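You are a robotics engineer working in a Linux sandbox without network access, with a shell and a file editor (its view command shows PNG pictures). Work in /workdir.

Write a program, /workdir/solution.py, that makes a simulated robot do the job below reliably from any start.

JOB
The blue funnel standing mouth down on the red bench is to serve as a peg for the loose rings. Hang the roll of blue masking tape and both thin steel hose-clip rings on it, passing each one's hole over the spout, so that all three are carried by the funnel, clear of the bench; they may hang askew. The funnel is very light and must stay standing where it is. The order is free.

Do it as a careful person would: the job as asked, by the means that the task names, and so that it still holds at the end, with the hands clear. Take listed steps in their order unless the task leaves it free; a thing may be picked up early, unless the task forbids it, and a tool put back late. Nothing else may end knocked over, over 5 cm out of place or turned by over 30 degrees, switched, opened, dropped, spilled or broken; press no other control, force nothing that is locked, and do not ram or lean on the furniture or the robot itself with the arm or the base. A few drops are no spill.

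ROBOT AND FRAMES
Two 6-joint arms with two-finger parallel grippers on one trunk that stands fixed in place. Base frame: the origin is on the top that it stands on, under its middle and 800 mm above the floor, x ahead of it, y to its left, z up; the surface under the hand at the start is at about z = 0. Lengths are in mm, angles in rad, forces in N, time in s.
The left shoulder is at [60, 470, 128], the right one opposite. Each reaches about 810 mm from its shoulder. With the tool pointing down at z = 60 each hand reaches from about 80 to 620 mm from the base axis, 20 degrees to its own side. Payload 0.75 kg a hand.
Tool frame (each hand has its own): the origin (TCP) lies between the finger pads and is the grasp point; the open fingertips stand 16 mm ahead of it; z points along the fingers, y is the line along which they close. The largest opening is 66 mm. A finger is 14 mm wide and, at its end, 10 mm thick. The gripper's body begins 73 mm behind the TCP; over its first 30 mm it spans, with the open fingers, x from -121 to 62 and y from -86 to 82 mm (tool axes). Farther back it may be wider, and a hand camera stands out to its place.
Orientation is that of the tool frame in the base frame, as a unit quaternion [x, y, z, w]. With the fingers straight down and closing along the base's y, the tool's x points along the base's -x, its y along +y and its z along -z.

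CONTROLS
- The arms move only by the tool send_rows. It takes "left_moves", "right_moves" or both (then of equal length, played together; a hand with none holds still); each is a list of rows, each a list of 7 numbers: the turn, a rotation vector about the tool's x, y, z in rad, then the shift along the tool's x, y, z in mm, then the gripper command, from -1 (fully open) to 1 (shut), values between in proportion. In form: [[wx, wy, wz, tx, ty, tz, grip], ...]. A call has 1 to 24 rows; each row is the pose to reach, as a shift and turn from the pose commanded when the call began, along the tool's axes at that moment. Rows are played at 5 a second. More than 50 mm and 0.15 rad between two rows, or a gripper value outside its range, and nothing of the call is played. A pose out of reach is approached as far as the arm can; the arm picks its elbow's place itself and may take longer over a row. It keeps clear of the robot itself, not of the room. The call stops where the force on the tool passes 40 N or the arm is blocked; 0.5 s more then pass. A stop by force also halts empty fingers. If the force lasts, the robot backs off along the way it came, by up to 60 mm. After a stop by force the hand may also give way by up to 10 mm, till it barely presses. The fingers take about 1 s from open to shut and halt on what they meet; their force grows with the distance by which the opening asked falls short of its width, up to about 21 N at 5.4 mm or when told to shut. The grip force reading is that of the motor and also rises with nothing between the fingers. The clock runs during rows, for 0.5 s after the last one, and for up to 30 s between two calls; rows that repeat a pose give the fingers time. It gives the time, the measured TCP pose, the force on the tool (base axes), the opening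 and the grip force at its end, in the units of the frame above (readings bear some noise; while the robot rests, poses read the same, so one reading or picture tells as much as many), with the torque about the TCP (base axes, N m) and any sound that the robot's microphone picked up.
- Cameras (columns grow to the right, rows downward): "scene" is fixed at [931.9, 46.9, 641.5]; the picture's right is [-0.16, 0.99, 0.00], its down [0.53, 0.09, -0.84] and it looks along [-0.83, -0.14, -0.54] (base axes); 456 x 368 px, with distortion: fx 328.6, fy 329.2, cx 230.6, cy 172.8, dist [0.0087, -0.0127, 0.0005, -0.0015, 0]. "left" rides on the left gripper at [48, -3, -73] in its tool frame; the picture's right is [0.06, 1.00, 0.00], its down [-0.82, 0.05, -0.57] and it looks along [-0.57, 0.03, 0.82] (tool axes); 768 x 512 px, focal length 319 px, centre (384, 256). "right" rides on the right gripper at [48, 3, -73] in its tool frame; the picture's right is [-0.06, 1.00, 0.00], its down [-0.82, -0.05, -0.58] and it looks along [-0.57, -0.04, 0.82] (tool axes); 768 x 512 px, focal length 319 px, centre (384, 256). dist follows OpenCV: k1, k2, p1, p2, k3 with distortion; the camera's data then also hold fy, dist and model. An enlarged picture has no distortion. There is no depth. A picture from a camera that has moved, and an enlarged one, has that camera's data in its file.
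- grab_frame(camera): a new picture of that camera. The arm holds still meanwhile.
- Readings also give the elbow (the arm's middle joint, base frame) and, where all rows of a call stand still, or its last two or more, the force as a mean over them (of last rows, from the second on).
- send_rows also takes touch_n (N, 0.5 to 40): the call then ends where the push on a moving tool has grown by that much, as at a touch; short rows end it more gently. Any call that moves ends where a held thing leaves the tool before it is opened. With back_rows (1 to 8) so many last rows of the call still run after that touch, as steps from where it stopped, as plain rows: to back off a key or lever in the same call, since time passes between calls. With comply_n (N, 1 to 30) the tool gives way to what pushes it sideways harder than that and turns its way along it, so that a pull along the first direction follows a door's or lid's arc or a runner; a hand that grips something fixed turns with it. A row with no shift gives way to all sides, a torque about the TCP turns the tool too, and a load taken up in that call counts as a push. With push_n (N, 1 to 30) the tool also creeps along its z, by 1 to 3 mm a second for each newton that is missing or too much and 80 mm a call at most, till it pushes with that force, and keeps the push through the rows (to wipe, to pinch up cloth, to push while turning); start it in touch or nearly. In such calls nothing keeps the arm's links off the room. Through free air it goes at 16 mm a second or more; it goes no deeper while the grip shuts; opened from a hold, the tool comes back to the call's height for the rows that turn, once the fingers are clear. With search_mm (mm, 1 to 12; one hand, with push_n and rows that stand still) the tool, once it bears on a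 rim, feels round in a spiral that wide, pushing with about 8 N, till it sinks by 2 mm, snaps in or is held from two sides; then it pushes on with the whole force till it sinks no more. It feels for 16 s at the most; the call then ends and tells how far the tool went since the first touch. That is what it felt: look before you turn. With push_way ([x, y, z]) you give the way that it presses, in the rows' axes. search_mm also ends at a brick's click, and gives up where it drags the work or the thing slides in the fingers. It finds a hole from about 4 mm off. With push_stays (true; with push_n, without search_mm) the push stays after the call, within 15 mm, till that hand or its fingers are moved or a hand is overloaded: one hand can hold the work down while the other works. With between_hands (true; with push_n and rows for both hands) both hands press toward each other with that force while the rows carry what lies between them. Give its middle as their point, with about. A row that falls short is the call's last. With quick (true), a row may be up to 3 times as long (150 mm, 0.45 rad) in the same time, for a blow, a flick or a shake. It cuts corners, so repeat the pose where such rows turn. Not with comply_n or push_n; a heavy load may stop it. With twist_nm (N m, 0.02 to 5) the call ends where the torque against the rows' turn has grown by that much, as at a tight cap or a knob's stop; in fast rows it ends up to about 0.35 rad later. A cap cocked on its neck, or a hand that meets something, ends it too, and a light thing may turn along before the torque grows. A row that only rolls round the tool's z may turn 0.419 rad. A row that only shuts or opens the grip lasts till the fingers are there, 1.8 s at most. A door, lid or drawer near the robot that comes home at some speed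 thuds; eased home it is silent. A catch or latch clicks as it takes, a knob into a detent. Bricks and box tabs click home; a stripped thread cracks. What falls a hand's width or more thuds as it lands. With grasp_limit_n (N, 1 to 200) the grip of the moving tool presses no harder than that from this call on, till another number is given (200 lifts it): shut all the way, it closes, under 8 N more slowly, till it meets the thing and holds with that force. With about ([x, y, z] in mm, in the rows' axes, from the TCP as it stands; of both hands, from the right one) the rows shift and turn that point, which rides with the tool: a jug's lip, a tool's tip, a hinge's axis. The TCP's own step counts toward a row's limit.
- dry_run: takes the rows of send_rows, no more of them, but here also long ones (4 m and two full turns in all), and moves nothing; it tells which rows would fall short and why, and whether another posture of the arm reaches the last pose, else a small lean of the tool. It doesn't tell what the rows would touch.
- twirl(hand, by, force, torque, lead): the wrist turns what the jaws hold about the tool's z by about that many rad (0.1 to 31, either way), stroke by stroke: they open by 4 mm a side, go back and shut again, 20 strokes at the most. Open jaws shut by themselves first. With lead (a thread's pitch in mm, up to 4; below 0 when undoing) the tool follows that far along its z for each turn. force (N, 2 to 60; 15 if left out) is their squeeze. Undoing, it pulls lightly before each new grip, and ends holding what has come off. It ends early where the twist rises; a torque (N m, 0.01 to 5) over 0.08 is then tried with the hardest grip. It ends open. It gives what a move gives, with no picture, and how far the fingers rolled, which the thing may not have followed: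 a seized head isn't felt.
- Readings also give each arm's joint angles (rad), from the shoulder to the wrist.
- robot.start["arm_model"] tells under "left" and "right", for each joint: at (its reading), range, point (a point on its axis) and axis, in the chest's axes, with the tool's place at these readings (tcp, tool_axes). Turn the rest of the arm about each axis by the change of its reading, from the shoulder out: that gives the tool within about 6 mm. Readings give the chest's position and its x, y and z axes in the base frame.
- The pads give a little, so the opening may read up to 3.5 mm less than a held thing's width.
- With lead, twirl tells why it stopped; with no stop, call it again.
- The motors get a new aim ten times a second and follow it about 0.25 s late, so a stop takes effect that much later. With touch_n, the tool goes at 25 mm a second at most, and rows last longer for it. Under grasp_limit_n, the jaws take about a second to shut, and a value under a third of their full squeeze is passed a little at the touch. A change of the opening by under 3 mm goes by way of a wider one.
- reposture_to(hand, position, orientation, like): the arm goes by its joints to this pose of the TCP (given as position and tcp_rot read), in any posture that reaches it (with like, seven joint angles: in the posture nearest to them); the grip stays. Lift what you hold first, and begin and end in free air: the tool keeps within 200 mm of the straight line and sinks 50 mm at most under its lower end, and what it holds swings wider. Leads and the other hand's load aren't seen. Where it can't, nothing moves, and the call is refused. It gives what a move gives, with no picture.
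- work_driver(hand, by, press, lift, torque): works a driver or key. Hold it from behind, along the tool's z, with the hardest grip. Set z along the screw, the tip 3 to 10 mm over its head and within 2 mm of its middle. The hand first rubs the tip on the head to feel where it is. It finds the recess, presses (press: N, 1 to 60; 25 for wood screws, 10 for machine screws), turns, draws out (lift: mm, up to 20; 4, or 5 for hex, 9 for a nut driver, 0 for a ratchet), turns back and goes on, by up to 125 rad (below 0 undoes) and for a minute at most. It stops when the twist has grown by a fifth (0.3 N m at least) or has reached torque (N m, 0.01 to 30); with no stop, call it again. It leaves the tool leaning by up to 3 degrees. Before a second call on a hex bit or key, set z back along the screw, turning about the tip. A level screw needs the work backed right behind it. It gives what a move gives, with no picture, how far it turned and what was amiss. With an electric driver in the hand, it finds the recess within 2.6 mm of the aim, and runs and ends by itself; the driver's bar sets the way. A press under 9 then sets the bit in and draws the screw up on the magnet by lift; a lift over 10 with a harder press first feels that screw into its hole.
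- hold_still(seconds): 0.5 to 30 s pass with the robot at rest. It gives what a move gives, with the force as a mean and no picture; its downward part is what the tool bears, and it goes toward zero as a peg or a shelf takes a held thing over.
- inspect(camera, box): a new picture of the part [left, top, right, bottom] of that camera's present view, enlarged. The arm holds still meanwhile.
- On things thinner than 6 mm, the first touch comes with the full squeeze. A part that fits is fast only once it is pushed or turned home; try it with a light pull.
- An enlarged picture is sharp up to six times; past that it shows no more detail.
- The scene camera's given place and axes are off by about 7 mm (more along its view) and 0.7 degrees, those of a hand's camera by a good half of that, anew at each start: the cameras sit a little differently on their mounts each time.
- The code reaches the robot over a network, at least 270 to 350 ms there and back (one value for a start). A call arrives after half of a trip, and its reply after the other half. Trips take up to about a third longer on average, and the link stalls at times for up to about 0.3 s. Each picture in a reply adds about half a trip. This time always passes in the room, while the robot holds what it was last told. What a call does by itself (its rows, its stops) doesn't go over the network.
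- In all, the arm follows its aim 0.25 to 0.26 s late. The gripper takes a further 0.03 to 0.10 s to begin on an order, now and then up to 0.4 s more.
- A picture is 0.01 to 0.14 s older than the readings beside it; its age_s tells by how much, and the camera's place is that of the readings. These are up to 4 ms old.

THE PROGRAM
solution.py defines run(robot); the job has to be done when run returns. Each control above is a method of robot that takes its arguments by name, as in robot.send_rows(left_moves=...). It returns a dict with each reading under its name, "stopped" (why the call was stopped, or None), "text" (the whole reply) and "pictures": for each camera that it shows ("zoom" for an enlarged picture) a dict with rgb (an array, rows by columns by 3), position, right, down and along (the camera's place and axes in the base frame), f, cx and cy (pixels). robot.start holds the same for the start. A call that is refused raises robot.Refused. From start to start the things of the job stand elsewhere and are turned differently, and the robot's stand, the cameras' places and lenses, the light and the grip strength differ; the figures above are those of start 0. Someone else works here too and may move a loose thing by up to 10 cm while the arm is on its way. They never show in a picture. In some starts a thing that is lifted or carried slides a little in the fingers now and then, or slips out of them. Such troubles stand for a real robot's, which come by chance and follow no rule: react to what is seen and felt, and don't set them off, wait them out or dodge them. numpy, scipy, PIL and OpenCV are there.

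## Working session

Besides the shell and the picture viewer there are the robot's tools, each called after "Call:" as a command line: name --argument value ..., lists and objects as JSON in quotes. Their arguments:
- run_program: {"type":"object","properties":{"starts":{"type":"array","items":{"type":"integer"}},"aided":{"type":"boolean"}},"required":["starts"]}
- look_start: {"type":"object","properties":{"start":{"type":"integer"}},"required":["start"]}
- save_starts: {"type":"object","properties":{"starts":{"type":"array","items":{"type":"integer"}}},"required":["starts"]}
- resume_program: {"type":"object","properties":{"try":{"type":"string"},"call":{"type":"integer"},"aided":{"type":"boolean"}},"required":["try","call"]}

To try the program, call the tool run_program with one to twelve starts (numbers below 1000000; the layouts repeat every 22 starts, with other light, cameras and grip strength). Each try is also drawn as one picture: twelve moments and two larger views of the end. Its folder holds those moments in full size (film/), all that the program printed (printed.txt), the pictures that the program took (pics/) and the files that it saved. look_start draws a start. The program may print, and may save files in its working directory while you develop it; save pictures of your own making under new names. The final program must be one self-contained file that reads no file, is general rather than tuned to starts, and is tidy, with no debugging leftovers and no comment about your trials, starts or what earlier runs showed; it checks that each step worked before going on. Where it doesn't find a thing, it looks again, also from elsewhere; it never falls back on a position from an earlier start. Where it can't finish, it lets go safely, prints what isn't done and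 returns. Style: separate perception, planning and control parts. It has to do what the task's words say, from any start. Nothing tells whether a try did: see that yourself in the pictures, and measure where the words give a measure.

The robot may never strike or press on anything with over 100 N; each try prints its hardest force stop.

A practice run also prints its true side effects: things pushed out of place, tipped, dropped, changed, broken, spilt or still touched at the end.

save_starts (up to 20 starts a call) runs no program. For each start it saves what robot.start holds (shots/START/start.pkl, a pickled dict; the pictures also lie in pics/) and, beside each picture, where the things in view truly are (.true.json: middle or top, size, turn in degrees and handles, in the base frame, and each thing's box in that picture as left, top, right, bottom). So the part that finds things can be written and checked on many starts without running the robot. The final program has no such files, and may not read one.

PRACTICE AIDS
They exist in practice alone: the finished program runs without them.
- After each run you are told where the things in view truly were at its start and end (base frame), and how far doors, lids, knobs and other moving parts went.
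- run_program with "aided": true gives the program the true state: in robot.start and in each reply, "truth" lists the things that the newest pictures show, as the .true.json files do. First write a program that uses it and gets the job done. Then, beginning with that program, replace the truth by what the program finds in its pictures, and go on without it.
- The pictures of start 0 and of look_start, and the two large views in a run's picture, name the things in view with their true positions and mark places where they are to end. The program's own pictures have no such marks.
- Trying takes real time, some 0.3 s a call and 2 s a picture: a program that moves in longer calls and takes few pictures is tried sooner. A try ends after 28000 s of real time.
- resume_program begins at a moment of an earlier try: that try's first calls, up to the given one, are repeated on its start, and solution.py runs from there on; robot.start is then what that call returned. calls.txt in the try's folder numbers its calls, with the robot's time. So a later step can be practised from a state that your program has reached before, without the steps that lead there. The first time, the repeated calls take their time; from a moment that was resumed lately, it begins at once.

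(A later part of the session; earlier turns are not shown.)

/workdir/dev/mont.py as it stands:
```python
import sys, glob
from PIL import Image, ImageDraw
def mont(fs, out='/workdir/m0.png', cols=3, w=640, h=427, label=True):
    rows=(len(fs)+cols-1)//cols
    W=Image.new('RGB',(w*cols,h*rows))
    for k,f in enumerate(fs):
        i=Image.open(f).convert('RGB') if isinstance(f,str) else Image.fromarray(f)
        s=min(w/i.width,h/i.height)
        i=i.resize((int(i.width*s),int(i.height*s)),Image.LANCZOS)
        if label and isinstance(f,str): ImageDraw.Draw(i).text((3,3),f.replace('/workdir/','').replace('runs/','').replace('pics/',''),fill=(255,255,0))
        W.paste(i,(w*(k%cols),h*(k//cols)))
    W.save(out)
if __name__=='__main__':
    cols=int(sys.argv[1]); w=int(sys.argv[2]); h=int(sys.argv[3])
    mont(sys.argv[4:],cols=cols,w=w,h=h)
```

```bash
cd /workdir; cat dev/parts/40_control.py; sed -n 1,60p runs/044_start82/log.txt | cut -c1-160
```

```text
# =============================================================================
# Control
# =============================================================================

MAX_ROWS, MAX_CALL_TURN = 24, 2.0
MAX_ROW = np.array([45.0, 0.135])                         # distance and angle between two rows
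MAX_LEAD = np.array([0.025, 0.08, 0.04, 0.03, 0.03, 0.03])   # of each joint's command over its reading
MAX_PUSH = 13.0                                           # upward force that friction can account for
MAX_SAG = 0.036                                           # of the whole arm, that friction can account for


class Setback(Exception):
    """A step did not work; the message says how."""


def friction_leads(shoulder, tool):
    """How far each joint's command must at least lead it, turning forward and turning back."""
    load = level_distance(tool.place, shoulder) / 500
    return (np.array([0.0, 0.0, 0.008, 0.0, 0.002, 0.0]),
            np.array([0.0, -0.030 * load, -0.008, 0.0, -0.005, 0.0]))


class Hand:
    """One arm with its gripper and its camera."""

    def __init__(self, robot, side):
        self.robot, self.side = robot, side
        start = robot.start
        shoulder_on_chest = np.asarray(start["arm_model"][side]["point"][1])
        self.shoulder = start["chest position"] + shoulder_on_chest @ np.asarray(start["chest axes"])
        self.read(start)
        self.command, self.grip = self.pose, -1.0
        self.command_known = True    # no longer once the robot has changed it
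        self.lens = View(start["pictures"][side])
        self.lens.camera = self.pose.inverse() @ self.lens.camera
        self.mount_error = None

    def read(self, reply):
        self.pose = Pose(np.asarray(reply[f"{self.side}_position"], float),
                         Rotation.from_quat(reply[f"{self.side}_tcp_rot"]).as_matrix())
        self.opening = float(reply[f"{self.side}_gripper_width"])
        self.pressing = reply[f"{self.side}_force"][2] > MAX_PUSH
        self.joint_readings = [float(angle) for angle in reply[f"{self.side}_joint angles"]]

    def rows(self, commands):
        steps = [self.command.inverse() @ command for command in commands]
        return {f"{self.side}_moves": [[*map(float, rotvec_of(step.axes)), *map(float, step.place), self.grip]
                                       for step in steps]}

    def call(self, control, **arguments):
        try:
            return getattr(self.robot, control)(**arguments)
        except self.robot.Refused as refusal:
            raise Setback(f"{control} was refused: {refusal}") from refusal

    def send(self, commands):
        """Plays the commanded poses, in as many calls as it takes; tells whether all were in reach."""
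        while commands:
            turned = [separation(self.command, command)[1] > MAX_CALL_TURN for command in commands[:MAX_ROWS]]
            count = (turned + [True]).index(True)
            reply = self.call("send_rows", **self.rows(commands[:count]))
            self.read(reply)
            self.command, commands = commands[count - 1], commands[count:]
            if reply["stopped"] or "out of reach" in reply["text"]:
                self.command, self.command_known = self.pose, False
                if reply["stopped"]:
                    raise Setback(reply["stopped"].split(";")[0])
                return False
        return True

    def restate_command(self):
        """Commands the present pose outright, so that the command is known again. In free air only."""
        self.command_known, pose = True, self.pose
        try:
            self.read(self.robot.reposture_to(hand=self.side, position=pose.place.tolist(), like=self.joint_readings,
                                              orientation=Rotation.from_matrix(pose.axes).as_quat().tolist()))
            self.command = pose
        except self.robot.Refused:
            self.command_known = False

    def follow(self, path):
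        """Takes the tool along the path; each joint's command leads by what its friction holds back."""
        joints = joints_of(self.shoulder, self.pose)
        lead = np.clip(wrap(joints_of(self.shoulder, self.command) - joints), -MAX_LEAD, MAX_LEAD)
        commands = [self.command]
        for pose in path + path[-1:]:
            goal = joints_of(self.shoulder, pose)
            way = np.where(np.abs(goal - joints) > 0.002, np.sign(goal - joints), 0)
            forward, back = friction_leads(self.shoulder, pose)
            lead = np.select([way > 0, way < 0], [np.maximum(lead, forward), np.minimum(lead, back)], lead)
            joints = np.where(way != 0, goal, joints)
            last, command = commands[-1], frames_of(self.shoulder, goal + lead)[2]
            count = int(max(separation(last, command) / MAX_ROW)) + 1
            commands += [blend(last, command, row / count) for row in range(1, count + 1)]
        return self.send(commands[1:])

    def play(self):
        """How far from its goal friction alone may leave the tool."""
        return MAX_SAG * max(level_distance(self.pose.place, self.shoulder), 400.0)

    def move(self, goal, step=20.0, tolerance=np.inf):
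        """Goes straight there, as far as it can, and nudges the tool on while it rests farther
        off than tolerance and presses on nothing."""
        for _ in range(3):
            in_reach = self.follow(straight(self.pose, goal, step))
            shortfall = separation(self.pose, goal)[0]
            if shortfall > max(tolerance, self.play()) and in_reach:
                raise Setback(f"something is in the {self.side} hand's way")
            if shortfall <= tolerance or self.pressing or not in_reach:
                break

    def travel(self, goal, step=40.0):
        """Goes there, over whatever stands on the bench."""
        if not self.command_known:
            self.move(raised(self.pose), step=step)
            self.restate_command()
        in_reach = self.follow(route(self.shoulder, self.pose, goal, step))
        if not in_reach and separation(self.pose, goal)[0] > 2 * self.play():
            raise Setback(f"the {self.side} hand cannot get where it should")

    def come_down(self, goal, step, tolerance):
        """Reaches the goal from straight above, since the tool may sag on a way sideways."""
        self.travel(raised(goal, goal.place[2] + 25), step=20)
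        self.move(goal, step, tolerance)

    def ease_off(self):
        """Takes the pressure off a tool that bears on something; friction keeps it where it is."""
        for _ in range(5):
            if self.pressing:
                self.send([self.command.shifted(2 * UP)] * 2)

    def rise(self):
        """Draws the fingers back along their own length, then lifts them to the travel height."""
        self.move(backed_off(self.pose, float(np.clip(170 - self.pose.place[2], 0, 90))), step=12)
        self.move(raised(self.pose))

    def reachable(self, way, ends):
        """For each of the end poses, whether the arm would get there after the poses of the way."""
        short = re.search(r"fall short: rows? ([\d, ]+)", self.call("dry_run", **self.rows(way + ends))["text"])
        rows = [int(row) for row in re.findall(r"\d+", short[1])] if short else []
        return [row not in rows and min(rows, default=np.inf) > len(way) for row in len(way) + 1 + np.arange(len(ends))]

    def way_to(self, goal):
        """A few poses along the route there."""
        path = route(self.shoulder, self.pose, goal, 400.0)
        return [path[index] for index in np.linspace(0, len(path) - 1, 7).astype(int)[1:]]

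    def room_at(self, goal, way, shifts):
        """The greatest of these shifts toward its own base with which the arm would reach the goal."""
        poses = [toward(self.shoulder, goal, shift) for shift in shifts]
        return max(shifts[self.reachable(way, poses)], default=-np.inf)

    def edge_in(self, goal):
        """Goes as near to a pose by the arm's own base as the robot allows. The elbow opens in the
        last stretch, so that its friction does not leave the tool short of the command."""
        for pose in (leaned(goal, 0.1).shifted(4 * UP), goal.shifted(UP)):
            shift = self.room_at(pose, [], np.arange(-22.0, 1.0))
            if np.isfinite(shift):
                command = toward(self.shoulder, pose, shift - 0.5)
                self.send(straight(self.command, command, 10) + [command])

    def set_opening(self, opening):
        grip = float(np.clip(1 - 2 * opening / MAX_OPENING, -1, 1))
        if grip != self.grip:
            self.grip = grip
            self.send([self.command] * 3)

    def look(self, point=None, half_width=None):
        """A new picture: the whole view, or enlarged to hold half_width round a point."""
        if point is None:
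            view = View(self.call("grab_frame", camera=self.side)["pictures"][self.side])
        else:
            box = self.lens.box_around(self.pose.to_local(point), half_width)
            view = View(self.call("inspect", camera=self.side, box=box)["pictures"]["zoom"])
        self.pose = view.camera @ self.lens.camera.inverse()
        if self.mount_error is not None:
            view.camera = view.camera.shifted(self.pose.axes @ self.mount_error)
        view.mask_fingers(self.pose, self.opening)
        return view
      truth funnel [210.  51.  63.] t0
      truth masking tape [232. 235.  13.] t0
      truth hose clip [93. 20.  6.] t0 [112. 271.   6.] t0
> survey 
  #1 rows l n=11 d=[ 10.  106.5 105.1] t=3.2 p=[272.8 415.1 240.9] w=65.9 F=[-0. -1.  4.] 
     err [-0.6 -0.5  0.9] [-0.3 -0.6 -0.2]
  #2 look 0 
     fit clip s=0.84 at [114.7 285.6  -2.8] tilt [-2.3 -3. ] | in tool [  -8.9 -164.   272.1] [28.2 -3.6]
  #3 rows l n=12 d=[  30.9 -132.9   32. ] t=10.4 p=[197.9 298.8 228.5] w=65.9 F=[-0.  1.  5.] 
     err [ 0.9  1.1 -1.5] [ 0.5 -0.1  0.3]
  #4 look 1 
     fit tape s=1.00 at [245.7 248.5   5. ] tilt [-1.8 -1.4] | in tool [-169.4    5.3  162. ] [27.8 -2. ]
     fit clip s=0.84 at [121.9 281.5   2.2] tilt [-4.  -1.5] | in tool [-80.3 -70.6 214. ] [28.8 -3.8]
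  #5 rows l n=10 d=[  28.  -117.4   11.6] t=15.4 p=[ 87.3 250.7 228.6] w=65.9 F=[-0. 10. -4.] 
     err [ 0.6 -0.9 -1.4] [ 0.1 -0.6  0. ]
  #6 look 2 
     fit funnel s=0.65 at [234.1  48.3   8.1] tilt [-2.9 -0.4] | in tool [-298.5  119.8   90.5] [27.3 -2.4]
     fit clip s=0.86 at [124.2 275.3   9. ] tilt [-1.3 -2. ] | in tool [-88.   38.1 202.9] [25.7 -1. ]
  #7 rows l n=9 d=[-49.8  31.2 -73.7] t=20.1 p=[126.1 176.3 268.9] w=65.9 F=[-2. 11. -6.] 
     err [ 0.2 -1.  -1.1] [ 0.1 -0.2 -0.3]
  #8 look 3 
     fit funnel s=0.63 at [229.8  51.7   5.9] tilt [-2.1 -0.8] | in tool [-170.    74.8  247.8] [ 5.4 -2.1]
     fit tape s=0.93 at [243.  244.7  10.3] tilt [-2.3 -0.6] | in tool [ 15.2 129.1 262.1] [ 5.7 -2.3]
     fit clip s=0.89 at [116.5  25.1   4.4] tilt [-1.7 -2.4] | in tool [-171.8  -41.6  248.8] [ 3.8 -2.1]
     fit clip s=0.37 at [117.8 276.1   5.3] tilt [-0.8  0.6] | in tool [ 72.   13.5 272.6] [ 6.5 -0.6]
  #9 rows l n=17 d=[-59.7  75.9  -6.8] t=27.6 p=[212.5 132.1 270.8] w=65.9 F=[-6.  9. -6.] 
     err [ 1.2 -0.2  0.8] [-0.1 -0.   0.2]
  #10 look 4 
     fit funnel s=0.72 at [225.   51.    0.6] tilt [-2.3  0.8] | in tool [-62.7 -73.2 265.6] [ 8.1 -0. ]
     fit tape s=1.00 at [238.3 244.5   7.6] tilt [-2.1 -2.2] | in tool [-18.3 115.7 262.7] [ 7.1 -2.8]
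     fit clip s=0.90 at [112.   23.6   0.4] tilt [-0.4 -2.8] | in tool [  36.8 -132.6  275.9] [ 5.3 -2.9]
  #11 rows l n=16 d=[ -42.7 -122.6   36.8] t=35.6 p=[216.3   5.4 229.2] w=65.9 F=[-4. 15. -5.] 
     err [ 1.6  0.4 -0.8] [ 0.3 -0.3  0.4]
  #12 look 5 
< survey  cpu 14.3
> hemmed_in 
< hemmed_in  cpu 3.0
> hemmed_in 
< hemmed_in  cpu 5.3
> pick hose clip 
> look_with_funnel hose clip 
  #13 rows l n=9 d=[ 54.1 -35.3  16.7] t=50.9 p=[169.4  37.4 199.6] w=65.9 F=[-4. 16. -6.] 
     err [ 1.2 -1.2 -0.4] [-0.4 -0.3 -0.2]
  #14 look 6 
     fit spout at [218.8  43.2 119.9] | in tool [-17.9  50.3  78. ]
  #15 look 7 zoom
     fit clip s=0.92 at [107.7  19.3   0.3] tilt [-0.9 -3.1] | in tool [-31.6 -63.6 196.6] [ 5.4 -1.5]
< look_with_funnel  cpu 2.4
> choose_grasp hose clip 
< choose_grasp yaw -0.27 pitch -0.15 off 0 room 16 cpu 1.4
  #17 rows l n=20 d=[-32.9 -50.9  72.2] t=60.9 p=[123.8   4.2 127.1] w=65.9 F=[-0. -1.  5.] 
     err [-0.6  1.2  0.4] [ 0.1 -0.   0.1]
  #18 look 8 
  #19 look 9 zoom
     fit clip s=0.90 at [102.7  19.3   0.8] tilt [ 1.8 -0.7] | in tool [  4.7   9.  127.7] [ 6.8 -0.1]
> choose_grasp hose clip 
< choose_grasp yaw -0.27 pitch -0.15 off 0 room 16 cpu 1.5
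  #21 rows l n=2 d=[ -1.1  10.8 -12.9] t=67.6 p=[129.1  11.1 121.5] w=65.9 F=[  3. -20.  -1.] 
     err [-0.7  0.  -4.7] [ 0.7 -0.1 -0.2]
  #22 look 10 zoom
```

View /workdir/runs/044_start82/film.png

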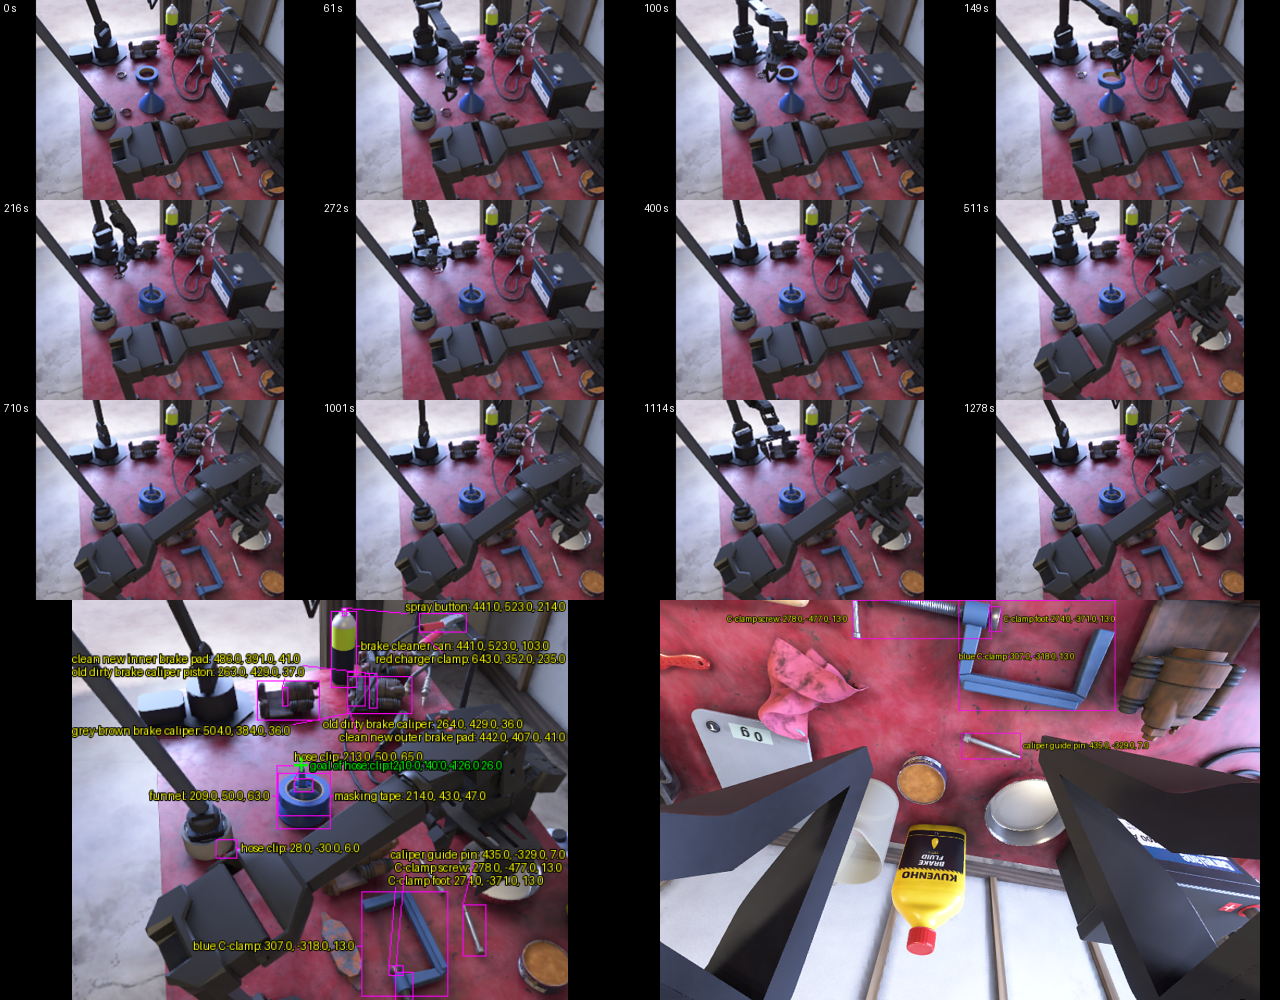

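```bash
cd /workdir; ls runs/044_start82/pics | head -40; ls runs/044_start82/pics | wc -l; ls runs/044_start82/film; grep -n "fit clip" runs/044_start82/log.txt | awk '{print $1,$4,$6,$7,$8}' | tail -60 | head -70
```

```text
000_left.json
000_left.png
000_right.json
000_right.png
000_scene.json
000_scene.png
002_left.json
002_left.png
005_left.json
005_left.png
007_left.json
007_left.png
010_left.json
010_left.png
013_left.json
013_left.png
016_left.json
016_left.png
019_left.json
019_left.png
020_zoom.json
020_zoom.png
024_left.json
024_left.png
025_zoom.json
025_zoom.png
029_zoom.json
029_zoom.png
032_zoom.json
032_zoom.png
036_left.json
036_left.png
037_zoom.json
037_zoom.png
041_left.json
041_left.png
042_zoom.json
042_zoom.png
047_zoom.json
047_zoom.png
396
00_0s.png
01_61s.png
02_100s.png
03_149s.png
04_216s.png
05_272s.png
06_400s.png
07_511s.png
08_710s.png
09_1001s.png
10_1114s.png
11_1278s.png
585: s=0.52 [ 14.1 -32.6
611: s=0.33 [ 54.8 -25.8
612: s=0.46 [241.3 32.3 24.2]
614: s=0.36 [ 52.4 -41.8
631: s=0.34 [532.7 223.2 11.6]
636: s=0.37 [414.8 544.6 9.5]
637: s=0.37 [595.2 607.4 -29.5]
658: s=0.51 [214.7 81.8 -6.6]
659: s=0.33 [205.3 76.6 17.1]
664: s=0.40 [198.9 99.2 0.3]
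665: s=0.38 [378.8 89.9 23.9]
667: s=0.36 [377.8 91.2 20.2]
672: s=0.36 [212.1 58.7 11.9]
673: s=0.47 [370.5 80.3 17.5]
678: s=0.42 [ 14.9 -34.4
679: s=0.39 [268.5 -99.5 -6.9]
681: s=0.52 [ 14. -33.
707: s=0.34 [ 54.5 -25.5
709: s=0.37 [ 52.6 -40.2
726: s=0.36 [545.8 212.4 -13.7]
731: s=0.42 [412.3 545. 17.5]
751: s=0.51 [213.9 81.1 -4.3]
752: s=0.32 [204.7 80.5 11.3]
756: s=0.43 [199.1 102.9 -5.5]
757: s=0.36 [390.2 99.8 5.5]
759: s=0.44 [199. 111.3 -15.9]
799: s=0.50 [ 39.8 -30.5
801: s=0.48 [ 41. -27.5
813: s=0.46 [ 38.2 -34.7
814: s=0.32 [224.5 28.9 27.7]
816: s=0.48 [ 40.3 -29.3
828: s=0.42 [ 36.5 -39.1
829: s=0.33 [224.1 30.3 28.9]
831: s=0.47 [ 39.7 -31.6
843: s=0.47 [ 35.7 -41.1
844: s=0.32 [224.5 29.9 28.2]
846: s=0.47 [ 39.7 -31.6
858: s=0.49 [ 36.6 -39.8
860: s=0.47 [ 39.6 -31.7
872: s=0.47 [ 35. -43.3
873: s=0.33 [225.6 27. 24.4]
875: s=0.46 [ 39.5 -31.9
887: s=0.49 [ 35.8 -41.5
888: s=0.33 [225.2 27.1 24.8]
890: s=0.46 [ 38.8 -33.9
902: s=0.42 [ 34.9 -43.9
903: s=0.33 [224.8 28.9 27.2]
905: s=0.47 [ 39.3 -33.
917: s=0.47 [ 34.1 -46.
918: s=0.34 [224.8 29. 27.4]
920: s=0.46 [ 39.6 -32.4
932: s=0.50 [ 35.8 -41.9
933: s=0.38 [225.2 27.8 25.8]
935: s=0.42 [ 38.4 -35.
947: s=0.49 [ 35.8 -41.9
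948: s=0.36 [224.3 29.5 28.3]
950: s=0.46 [ 39.3 -32.9
962: s=0.51 [ 35.6 -42.7
963: s=0.34 [224. 30.6 29.2]
965: s=0.44 [ 38.6 -34.7
```

```bash
cd /workdir; cat dev/show.py; cat dev/hook.py
```

```text
import sys
from common import *
def load(run):
    D=pickle.load(open(glob.glob(f'/workdir/runs/{run}*/data.pkl')[-1],'rb'))
    for d in D: d['cam']['rgb']=cv2.imdecode(d['cam']['rgb'],1)
    return D
def view_of(d):
    v=View(d['cam']); v.rgb=d['cam']['rgb']; v.tool=Pose(d['p'],d['R'])
    if d['w'] is not None:
        if d['mount'] is not None: v.camera=v.camera.shifted(d['R']@d['mount'])
        v.mask_fingers(v.tool,d['w'])
    return v
def tape_circ(eye): return [Outline(*circle(*c,full_turn(50)),{}) for c in TAPE_CIRCLES]
def clip_circ(eye): return [Outline(*circle(*c,full_turn(40)),{}) for c in CLIP_CIRCLES[:2]]
def drawn(d,i,least=0.15):
    v=view_of(d); im=v.rgb.copy(); y=20
    best={}
    for n,p,R,s in d['fits']:
        k=(n,tuple(np.round(p[:2]/60)))
        if s>least and s>best.get(k,(0,))[0]: best[k]=(s,n,p,R)
    for s,n,p,R in best.values():
        if n in globals(): drawfit(im,v,Sighting(Pose(p,R),s),globals()[n])
        cv2.putText(im,'%s %.2f'%(n[:5],s),(70,y),0,0.7,(255,255,0),2); y+=24
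    cv2.putText(im,str(i),(5,28),0,1,(0,255,0),2)
    return im
if __name__=='__main__':
    D=load(sys.argv[1]); idx=[]
    for a in sys.argv[2].split(','):
        a=a.split('-'); idx+=list(range(int(a[0]),min(int(a[-1])+1,len(D))))
    cols=int(sys.argv[3]) if len(sys.argv)>3 else 4
    w=min(768,1800//cols)
    mont([drawn(D[i],i,2 if len(sys.argv)>4 else 0.15) for i in idx],cols=cols,w=w,h=w*2//3)


# ---------------- development hook (not part of the final program) ----------------
import pickle as _pickle, builtins as _b, traceback as _tb, time as _time
np.set_printoptions(precision=1, suppress=True, linewidth=220)
_LOG = open('log.txt', 'a')
_S = dict(n=0, t=0.0, truth={}, data=[], hand=None)
def log(*a): _b.print(*a, file=_LOG, flush=True)
def print(*a):
    log('PRINT', *a); _b.print(*a)
def _truth(r):
    for n in ('funnel', 'masking tape', 'hose clip'):
        ts = [t for t in (r.get('truth') or []) if t['name'] == n]
        if ts:
            s = ' '.join('%s t%.0f' % (np.array(t['centre'], float), t.get('tilt', 0)) for t in ts)
            v = np.array([[*t['centre'], t.get('tilt', 0)] for t in ts], float); o = _S['truth'].get(n)
            if o is None or o.shape != v.shape or np.abs(o - v).max() > 1.5: log('      truth', n, s); _S['truth'][n] = v
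class _Robot:
    def __init__(s, robot): s._r = robot; s.start = robot.start; s.Refused = robot.Refused; s.n = 0; _truth(robot.start)
    def __getattr__(s, name):
        f = getattr(s._r, name)
        def call(**kw):
            s.n += 1
            r = f(**kw)
            if name == 'send_rows':
                side = 'left' if 'left_moves' in kw else 'right'
                rows = kw[side + '_moves']
                log('  #%d rows %s n=%d d=%s t=%.1f p=%s w=%.1f F=%s %s' % (s.n, side[0], len(rows), np.array(rows[-1][3:6]), r['time'], np.array(r[side + '_position']), r[side + '_gripper_width'], np.array(r[side + '_force']).round(), r['stopped'] or ''))
                if r['stopped'] or 'sound' in r['text'].lower() or 'short' in r['text']: log('    TEXT', [l[:260] for l in r['text'].split('\n') if not l.startswith(('left_', 'right_', 'chest', 'time', 'left joints', 'right joints', 'stops so', 'stopped'))])
            elif name == 'reposture_to': log('  #%d reposture' % s.n, np.array(kw['position']), np.array(r[kw['hand'] + '_position']), r['stopped'])
            elif name == 'dry_run':
                if 'fall short' in r['text']: log('  #%d dry' % s.n, r['text'][:130].replace('\n', ' '))
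            _truth(r); _S['time'] = r.get('time', _S.get('time'))
            for k, c in (r.get('pictures') or {}).items(): _S['last'] = c
            return r
        return call
_look = Hand.look
def _look2(self, *a, **k):
    v = _look(self, *a, **k)
    v.index = len(_S['data']); _S['hand'] = self
    _S['data'].append(dict(cam=_S['last'], p=self.pose.place, R=self.pose.axes, w=self.opening, mount=self.mount_error, fits=[], call=self.robot.n))
    log('  #%d look %d %s' % (self.robot.n, v.index, 'zoom' if a else ''))
    return v
Hand.look = _look2
def _rel(p):
    return _S['hand'].pose.to_local(p) if _S['hand'] else p
_fit = fit_outlines
def fit_outlines(view, fn, *a, **k):
    s = _fit(view, fn, *a, **k)
    if hasattr(view, 'index'): _S['data'][view.index]['fits'].append((fn.__name__, s.pose.place, s.pose.axes, s.support))
    return s
_fc = fit_circles
def fit_circles(view, circles, *a, **k):
    s = _fc(view, circles, *a, **k)
    if hasattr(view, 'index'): _S['data'][view.index]['fits'].append(('tape_circ' if circles[0][0] > 40 else 'clip_circ', s.pose.place, s.pose.axes, s.support))
    return s
def _say(tag, s):
    log('     fit %s s=%.2f at %s tilt %s | in tool %s %s' % (tag, s.support, s.place, np.degrees(s.axis[:2]), _rel(s.place), np.degrees((s.axis @ _S['hand'].pose.axes)[:2])))
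def _finder(tag, f):
    def g(*a, **k):
        r = f(*a, **k)
        if isinstance(r, np.ndarray): log('     fit spout at', r, '| in tool', _rel(r))
        else:
            for s in (r if isinstance(r, list) else [r] if r else []): _say(tag, s)
        return r
    return g
for _k in (TAPE, CLIP): object.__setattr__(_k, 'find', _finder(_k.name[-4:], _k.find))
find_funnel, find_held, find_spout = _finder('funnel', find_funnel), _finder('held', find_held), _finder('spout', find_spout)
find_standing_clips = _finder("tilted", find_standing_clips)
def _wrap(name):
    f = getattr(Job, name)
    def g(self, *a, **k):
        t = _time.process_time()
        log('>', name, *[getattr(x, 'name', None) or getattr(x, 'side', '') for x in a])
        r = f(self, *a, **k)
        log('<', name, ('yaw %.2f pitch %.2f off %d room %.0f' % (r.yaw, r.pitch, r.offset, r.room)) if isinstance(r, Grasp) else r if isinstance(r, int) else '', 'cpu %.1f' % (_time.process_time() - t))
        return r
    setattr(Job, name, g)
for _n in ('survey', 'choose_grasp', 'pick', 'carry_to_spout', 'close_in', 'let_go', 'put_down', 'inspect_funnel', 'hemmed_in', 'look_with_funnel', 'tip_over'):
    if hasattr(Job, _n): _wrap(_n)
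_follow = Hand.follow
def _follow2(self, path):
    r = _follow(self, path)
    log('     err', self.pose.place - path[-1].place, np.degrees(rotvec_of(self.pose.axes @ path[-1].axes.T)))
    return r
Hand.follow = _follow2
_cc = Grasp.can_close
def _cc2(self, tool, ring):
    off = self.aim(tool, ring).place - tool.place
    log('     can_close off %.1f %.1f %.1f' % (off @ heading(self.yaw), off @ tool.axes[:, 1], off[2]))
    return _cc(self, tool, ring)
Grasp.can_close = _cc2
_run = run
def run(robot):
    try: _run(_Robot(robot))
    except BaseException:
        log(_tb.format_exc()); raise
    finally:
        for d in _S['data']:
            d['cam'] = dict(d['cam']); d['cam']['rgb'] = cv2.imencode('.png', d['cam']['rgb'])[1]
        log('END t', _S.get('time'), 'mount', _S['hand'] and _S['hand'].mount_error)
        _pickle.dump(_S['data'], open('data.pkl', 'wb'))
```

```bash
cd /workdir; grep -n "look [0-9]* " runs/044_start82/log.txt | sed -n '10,14p;84,96p'; sed -n 790,830p runs/044_start82/log.txt | cut -c1-150
```

```text
54:  #19 look 9 zoom
60:  #22 look 10 zoom
65:  #24 look 11 zoom
73:  #27 look 12 
78:  #28 look 13 zoom
457:  #193 look 83 
461:  #195 look 84 
468:  #198 look 85 
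474:  #200 look 86 
478:  #201 look 87 zoom
481:  #203 look 88 
485:  #204 look 89 zoom
488:  #206 look 90 
491:  #207 look 91 zoom
492:  #208 look 92 zoom
506:  #212 look 93 
510:  #214 look 94 
513:  #216 look 95 
PRINT Trying again: the hose clip is not where it was.
> let_go
  #353 rows l n=7 d=[ -5.3   1.1 -60.6] t=1113.7 p=[186.7 179.7 165.5] w=65.7 F=[ 0. -3. -9.] 
     err [ 0.7  0.9 -0.3] [-0.1 -0.1  0.3]
  #354 rows l n=4 d=[-14.1   0.8 -32.1] t=1115.3 p=[188.  180.5 200.8] w=65.7 F=[ 3. -2. -8.] 
     err [1.3 0.8 0.8] [ 0.  -0.3  0.2]
< let_go  cpu 0.0
  #355 look 171 
     fit funnel s=0.60 at [217.7  44.9  -7. ] tilt [ 0.1 -2.8] | in tool [-40.4  -4.6 247. ] [-26.2   0.3]
     fit clip s=0.50 at [ 39.8 -30.5  -8.8] tilt [ 2.6 -0.4] | in tool [ -70.4 -195.   259.8] [-24.5   3.2]
  #356 look 172 zoom
     fit clip s=0.48 at [ 41.  -27.5  -6.7] tilt [ 1.7 -0.1] | in tool [ -67.  -193.1  258.1] [-24.4   2.5]
> pick hose clip 
> choose_grasp hose clip 
PRINT Trying again: there is no way to take the hose clip.
> let_go
  #357 rows l n=2 d=[-0.  0.  0.] t=1126.8 p=[187.9 179.7 204.5] w=65.7 F=[ 3. -4. -3.] 
     err [ 0.6 -0.4  1.7] [-0.1 -0.1 -0.1]
  #358 rows l n=2 d=[-0.  0.  0.] t=1128.1 p=[187.9 179.7 204.7] w=65.7 F=[ 3. -4. -3.] 
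     err [0.  0.  0.2] [-0.2 -0.1 -0.2]
< let_go  cpu 0.0
  #359 look 173 
     fit funnel s=0.60 at [217.4  44.8  -7. ] tilt [ 0.2 -2.6] | in tool [-36.   -4.8 250.4] [-26.5   0.5]
     fit clip s=0.46 at [ 38.2 -34.7 -12.6] tilt [2.5 0.2] | in tool [ -68.2 -197.4  268. ] [-24.5   3.4]
     fit clip s=0.32 at [224.5  28.9  27.7] tilt [ 7.5 -1.1] | in tool [-66.2  -0.9 226.2] [-26.4   8. ]
  #360 look 174 zoom
     fit clip s=0.48 at [ 40.3 -29.3  -8.3] tilt [1.3 0.2] | in tool [ -65.1 -194.1  262.8] [-24.3   2.3]
> pick hose clip 
> choose_grasp hose clip 
PRINT Trying again: there is no way to take the hose clip.
> let_go
  #361 rows l n=2 d=[-0.  0.  0.] t=1140.6 p=[187.8 179.6 206.3] w=65.7 F=[ 2. -4. -2.] 
     err [ 0.8 -0.2  0.8] [-0.  -0.1 -0.1]
  #362 rows l n=2 d=[-0.  0.  0.] t=1141.8 p=[187.8 179.6 206.4] w=65.7 F=[ 3. -3. -0.] 
     err [0.  0.  0.1] [0. 0. 0.]
< let_go  cpu 0.0
  #363 look 175 
     fit funnel s=0.60 at [217.6  44.7  -7.5] tilt [ 0.2 -3.2] | in tool [-34.2  -4.7 252.7] [-27.2   0.5]
     fit clip s=0.42 at [ 36.5 -39.1 -16. ] tilt [2.9 0.9] | in tool [ -68.7 -200.1  274.4] [-24.1   4.1]
     fit clip s=0.33 at [224.1  30.3  28.9] tilt [ 7.9 -2.1] | in tool [-63.7  -0.9 226.4] [-27.5   8.2]
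  #364 look 176 zoom
```

```bash
cd /workdir; python3 dev/show.py 044_start82 9-12,171,172 3 nofits
```

```text
(no output)
```

View /workdir/m0.png

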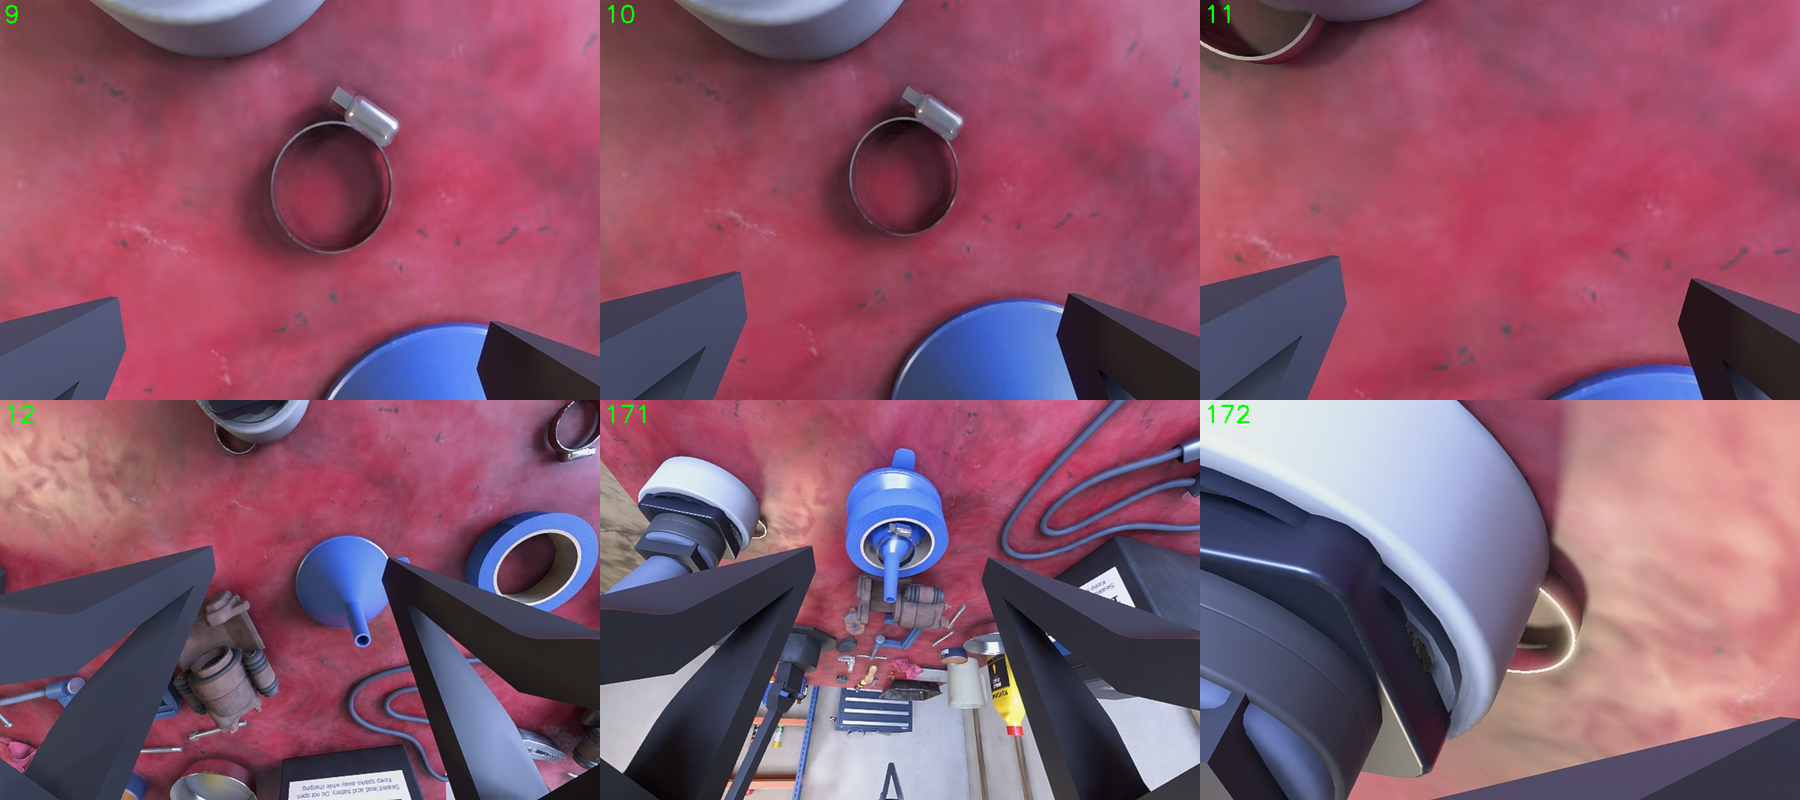

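```bash
cd /workdir; cat runs/044_start80/printed.txt; n=$(grep -n "in the right hand's way" runs/044_start80/log.txt | head -1 | cut -d: -f1); sed -n "$((n-32)),$((n+30))p" runs/044_start80/log.txt | cut -c1-190
```

```text
Trying again: something is in the right hand's way.
While letting go: stopped in row 5 (right hand): the held thing left the tool.
Done: roll of tape, 1 of 1 seen hanging on the funnel.
Done: hose clip, 2 of 2 seen hanging on the funnel.
  #80 rows r n=24 d=[  67.4 -208.9 -155.4] t=209.5 p=[203.8  77.5 208.9] w=50.0 F=[ -7. -24.  -9.] 
      truth hose clip [204.  80. 198.] t12 [ 34. 173.   6.] t0
  #81 rows r n=7 d=[-14.3 -16.   22.3] t=211.7 p=[217.9  95.7 189.8] w=50.0 F=[-2. -4.  2.] 
      truth hose clip [217.  98. 179.] t15 [ 34. 173.   6.] t0
     err [-4.6 -0.9 -1.7] [-0.1 -0.   0.7]
  #82 look 32 
     fit held s=0.39 at [222.   96.5 173.1] tilt [ -1.8 -12.6] | in tool [ 2.  -4.4 16.3] [1.4 0. ]
     fit spout at [228.7  74.3 116.7] | in tool [ 33.8 -14.   67.4]
< carry_to_spout  cpu 3.7
> close_in  
  #83 rows r n=4 d=[ -2.4 -11.6  11.7] t=216.8 p=[230.9  99.1 177.7] w=49.8 F=[-2. -8. -0.] 
      truth hose clip [230. 103. 167.] t15 [ 34. 173.   6.] t0
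     err [ 0.  -5.1 -9.4] [ 0.4  0.  -0. ]
  #84 rows r n=4 d=[ 2.6  0.4 30. ] t=218.4 p=[233.7 104.4 150.9] w=49.8 F=[1. 1. 5.] 
      truth hose clip [233. 107. 140.] t14 [ 34. 173.   6.] t0
     err [  2.8   0.2 -11.2] [-1.4 -0.5 -0.3]
  #85 rows r n=3 d=[ -5.2   2.8 -30.7] t=219.8 p=[230.7 106.3 156.9] w=49.8 F=[ 1.  1. -6.] 
      truth hose clip [230. 110. 146.] t15 [ 34. 173.   6.] t0
     err [-0.2  2.1 -5.2] [-0.2 -0.1  0.1]
  #86 rows r n=2 d=[ -1.9  -0.5 -13.6] t=221.0 p=[229.2 106.2 167.3] w=49.8 F=[ 1.  5. -6.] 
      truth hose clip [228. 110. 156.] t16 [ 34. 173.   6.] t0
     err [-1.7  2.   5.2] [0.8 0.  0.2]
  #87 look 33 zoom
     fit held s=0.39 at [233.5 108.2 151. ] tilt [ -1.  -13.6] | in tool [ 1.  -4.4 16.3] [ 1.4 -0.9]
     fit spout at [228.2  73.3 122. ] | in tool [41.7 -4.2 37. ]
  #88 rows r n=8 d=[32.9 -2.7 -6.5] t=225.7 p=[228.  100.8 168.3] w=49.8 F=[ 1.  2. -6.] 
    TEXT ['right hand out of reach, approached as far as the arm can: row 2 (row 2: the arm is stretched; short by 12.0 mm and 0.017 rad)']
      truth hose clip [227. 104. 157.] t14 [ 34. 173.   6.] t0
     err [ 4.4 28.1 -9.7] [-0.5  0.4  0.2]
  #89 rows r n=8 d=[29.   0.5 -7.9] t=228.1 p=[222.3  70.7 175.8] w=49.8 F=[ 9. 29.  6.] 
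      truth hose clip [221.  74. 165.] t17 [ 34. 173.   6.] t0
     err [-1.3 -2.  22.8] [ 2.3 -0.5  0.1]
PRINT Trying again: something is in the right hand's way.
> put_down
  #90 rows r n=3 d=[ -6.8  -0.2 -25.9] t=232.9 p=[221.4  67.7 207.2] w=49.8 F=[ -3. -10.  -9.] 
      truth hose clip [221.  71. 196.] t18 [ 34. 173.   6.] t0
     err [-0.9 -3.   7.2] [ 0.6 -0.1  0.1]
  #91 reposture [221.4  67.7 207.2] [221.8  67.4 204.6] None
      truth hose clip [221.  71. 194.] t17 [ 34. 173.   6.] t0
  #92 rows r n=22 d=[262.4  90.5   9.1] t=239.2 p=[  95.4 -169.1  132.8] w=49.8 F=[1. 1. 7.] 
      truth hose clip [  98. -166.  122.] t3 [ 34. 173.   6.] t0
     err [-0.6 -1.8 -2.4] [-0.1  0.  -0.1]
  #93 rows r n=9 d=[ 0.5  0.3 80.3] t=241.0 p=[  95.1 -172.7   96.8] w=30.0 F=[ 0.  1. -8.] stopped in row 5 (right hand): the held thing left the tool; the commanded pose is now the measure
    TEXT ['heard: thud']
      truth hose clip [87. -3. 11.] t10 [ 34. 173.   6.] t0
PRINT While letting go: stopped in row 5 (right hand): the held thing left the tool.
> let_go
  #94 rows r n=3 d=[0. 0. 0.] t=243.7 p=[  95.1 -172.8   97.1] w=65.7 F=[-1.  3.  1.] 
      truth hose clip [86. -1.  6.] t0 [ 34. 173.   6.] t0
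  #95 rows r n=11 d=[ -0.2  -0.5 -81. ] t=246.7 p=[  94.3 -170.8  178.6] w=65.7 F=[ 1.  2. -9.] 
     err [-1.1  0.1  8.6] [ 1.3 -0.5  0. ]
  #96 rows r n=3 d=[  0.3   0.8 -30.1] t=248.1 p=[  94.4 -170.2  208.3] w=65.7 F=[-0.  1. -9.] 
     err [0.1 0.6 8.3] [1.3 0.1 0. ]
< let_go  cpu 0.1
> inspect_funnel hose clip
  #97 rows r n=2 d=[ 0. -0. -0.] t=249.4 p=[  94.3 -170.   208.9] w=65.7 F=[ 0.  2. -8.] 
     err [-0.1  0.2  0.6] [0. 0. 0.]
  #98 reposture [  94.3 -170.   208.9] [  94.3 -169.9  209.1] None
  #99 rows r n=21 d=[   7.  -246.5   -0.1] t=255.5 p=[217.9  42.3 207.7] w=65.7 F=[ -6. -21.  -8.] 
     err [-0.3 -0.  -3.2] [-0.6  0.2  0.2]
  #100 look 34 zoom
     fit spout at [228.   75.2 118.4] | in tool [-18.6  -0.4  93.6]
  #101 rows r n=22 d=[ 359.2 -225.4 -162.3] t=262.2 p=[ 325.1 -387.5  299.4] w=65.7 F=[12.  4.  6.] 
```

```bash
cd /workdir; for d in runs/044_*; do echo "$d: $(grep -c . $d/printed.txt) $(grep END $d/log.txt | cut -c1-16)"; grep -v "^Done" $d/printed.txt | sort | uniq -c | cut -c1-140; done
```

```text
runs/044_start78: 4 END t 401.4 moun
      1 Trying again: the hose clip is not in the fingers.
      1 Trying again: the roll of tape is not where it was.
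runs/044_start79: 4 END t 488.3 moun
      1 Trying again: stopped in row 8 (left hand): the held thing left the tool.
      1 Trying again: the roll of tape is not where it was.
runs/044_start80: 4 END t 469.5 moun
      1 Trying again: something is in the right hand's way.
      1 While letting go: stopped in row 5 (right hand): the held thing left the tool.
runs/044_start81: 2 END t 375.9 moun
runs/044_start82: 22 END t 1277.9 mou
      1 Not done: hose clip, 1 of 2 seen hanging on the funnel.
      1 Trying again: the hose clip is not in the fingers.
      2 Trying again: the hose clip is not where it was.
     17 Trying again: there is no way to take the hose clip.
runs/044_start83: 2 END t 359.0 moun
runs/044_start84: 2 END t 410.0 moun
runs/044_start85: 2 END t 368.5 moun
runs/044_start86: 2 END t 372.2 moun
runs/044_start87: 2 END t 388.8 moun
runs/044_start88: 3 END t 342.1 moun
      1 Trying again: the hose clip is not where it was.
runs/044_start89: 2 END t 365.6 moun
```

```bash
cd /workdir/dev; ls; ls ../shots | sort -n | tr '\n' ' '; cat common.py | head -50
```

```text
build.sh
common.py
e1.py
e2.py
e3.py
e4.py
e5.py
e6.py
ed.py
ev.py
exp_base.py
exp_side.py
heldnew.py
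holds.py
hook.py
lib0.py
mi.py
mm.py
mont.py
mounts.pkl
parts
parts_017
parts_030
parts_032
parts_042
pfit.py
show.py
spouts.pkl
spouts2.pkl
spouts2a.pkl
summ.py
t1.py
t10.py
t11.py
t12.py
t13.py
t14.py
t15.py
t2.py
t20.py
t21.py
t22.py
t23.py
t24.py
t25.py
t26.py
t27.py
t28.py
t29.py
t2b.py
t3.py
t30.py
t31.py
t32.py
t33.py
t34.py
t35.py
t36.py
t37.py
t38.py
t39.py
t4.py
t40.py
t41.py
t42.py
t43.py
t44.py
t5.py
t5b.py
t6.py
t7.py
t8.py
t9.py
tilt.py
unused.py
v1.py
v2.py
v3.py
v4.py
v5.py
x_byfunnel.py
x_chord.py
x_guard.py
x_lag.py
x_resumed.py
x_stand.py
x_stand5.py
x_stand6.py
x_stand71.py
0 1 2 3 4 5 6 7 8 9 10 11 12 13 14 15 16 17 18 19 20 21 22 23 24 25 26 27 28 29 30 31 32 33 34 35 36 37 38 39 71 import sys, pickle, glob, json, time
sys.path.insert(0,'/workdir/dev')
from mont import mont
for f in sorted(glob.glob('/workdir/dev/parts/[1-3]*.py')): exec(compile(open(f).read(),f,'exec'))
np.set_printoptions(precision=2, suppress=True, linewidth=200)
def truepos(d):
    t=d['truth']; f=t['funnel'][0]; y=np.radians(f['yaw'])
    F=np.array(f['centre'])*[1,1,0]-10*np.array([np.cos(y),np.sin(y),0])
    T=np.array(t['masking tape'][0]['centre'])*[1,1,0]
    Cs=[np.array(c['centre'])*[1,1,0]+3.5*np.array([-np.sin(np.radians(c['yaw'])),np.cos(np.radians(c['yaw'])),0]) for c in t['hose clip']]
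    return F,T,Cs
def loadD(f):
    D=pickle.load(open(f,'rb'))
    DD=[d for d in D if d['tag']=='survey']
    sh=mount_error([View(d['cam']) for d in DD],Pose(DD[0]['p'],DD[0]['R']),DD[0]['w'])
    for d in D: d['mount']=sh
    return D
def mkview(d):
    v=View(d['cam']); v.rgb=d['cam']['rgb']
    if not d['tag'].startswith('scene'):
        v.camera=v.camera.shifted(d['R']@d['mount']); v.mask_fingers(Pose(d['p'],d['R']),d['w'])
    return v
def drawfit(im,v,s,fn,col=(255,255,0)):
    for o in fn(s.pose.to_local(v.camera.place)):
        for u in v.project(s.pose.to_base(o.points)):
            if np.abs(u).max()<5000: cv2.circle(im,tuple(u.round().astype(int)),1,col,-1)
```

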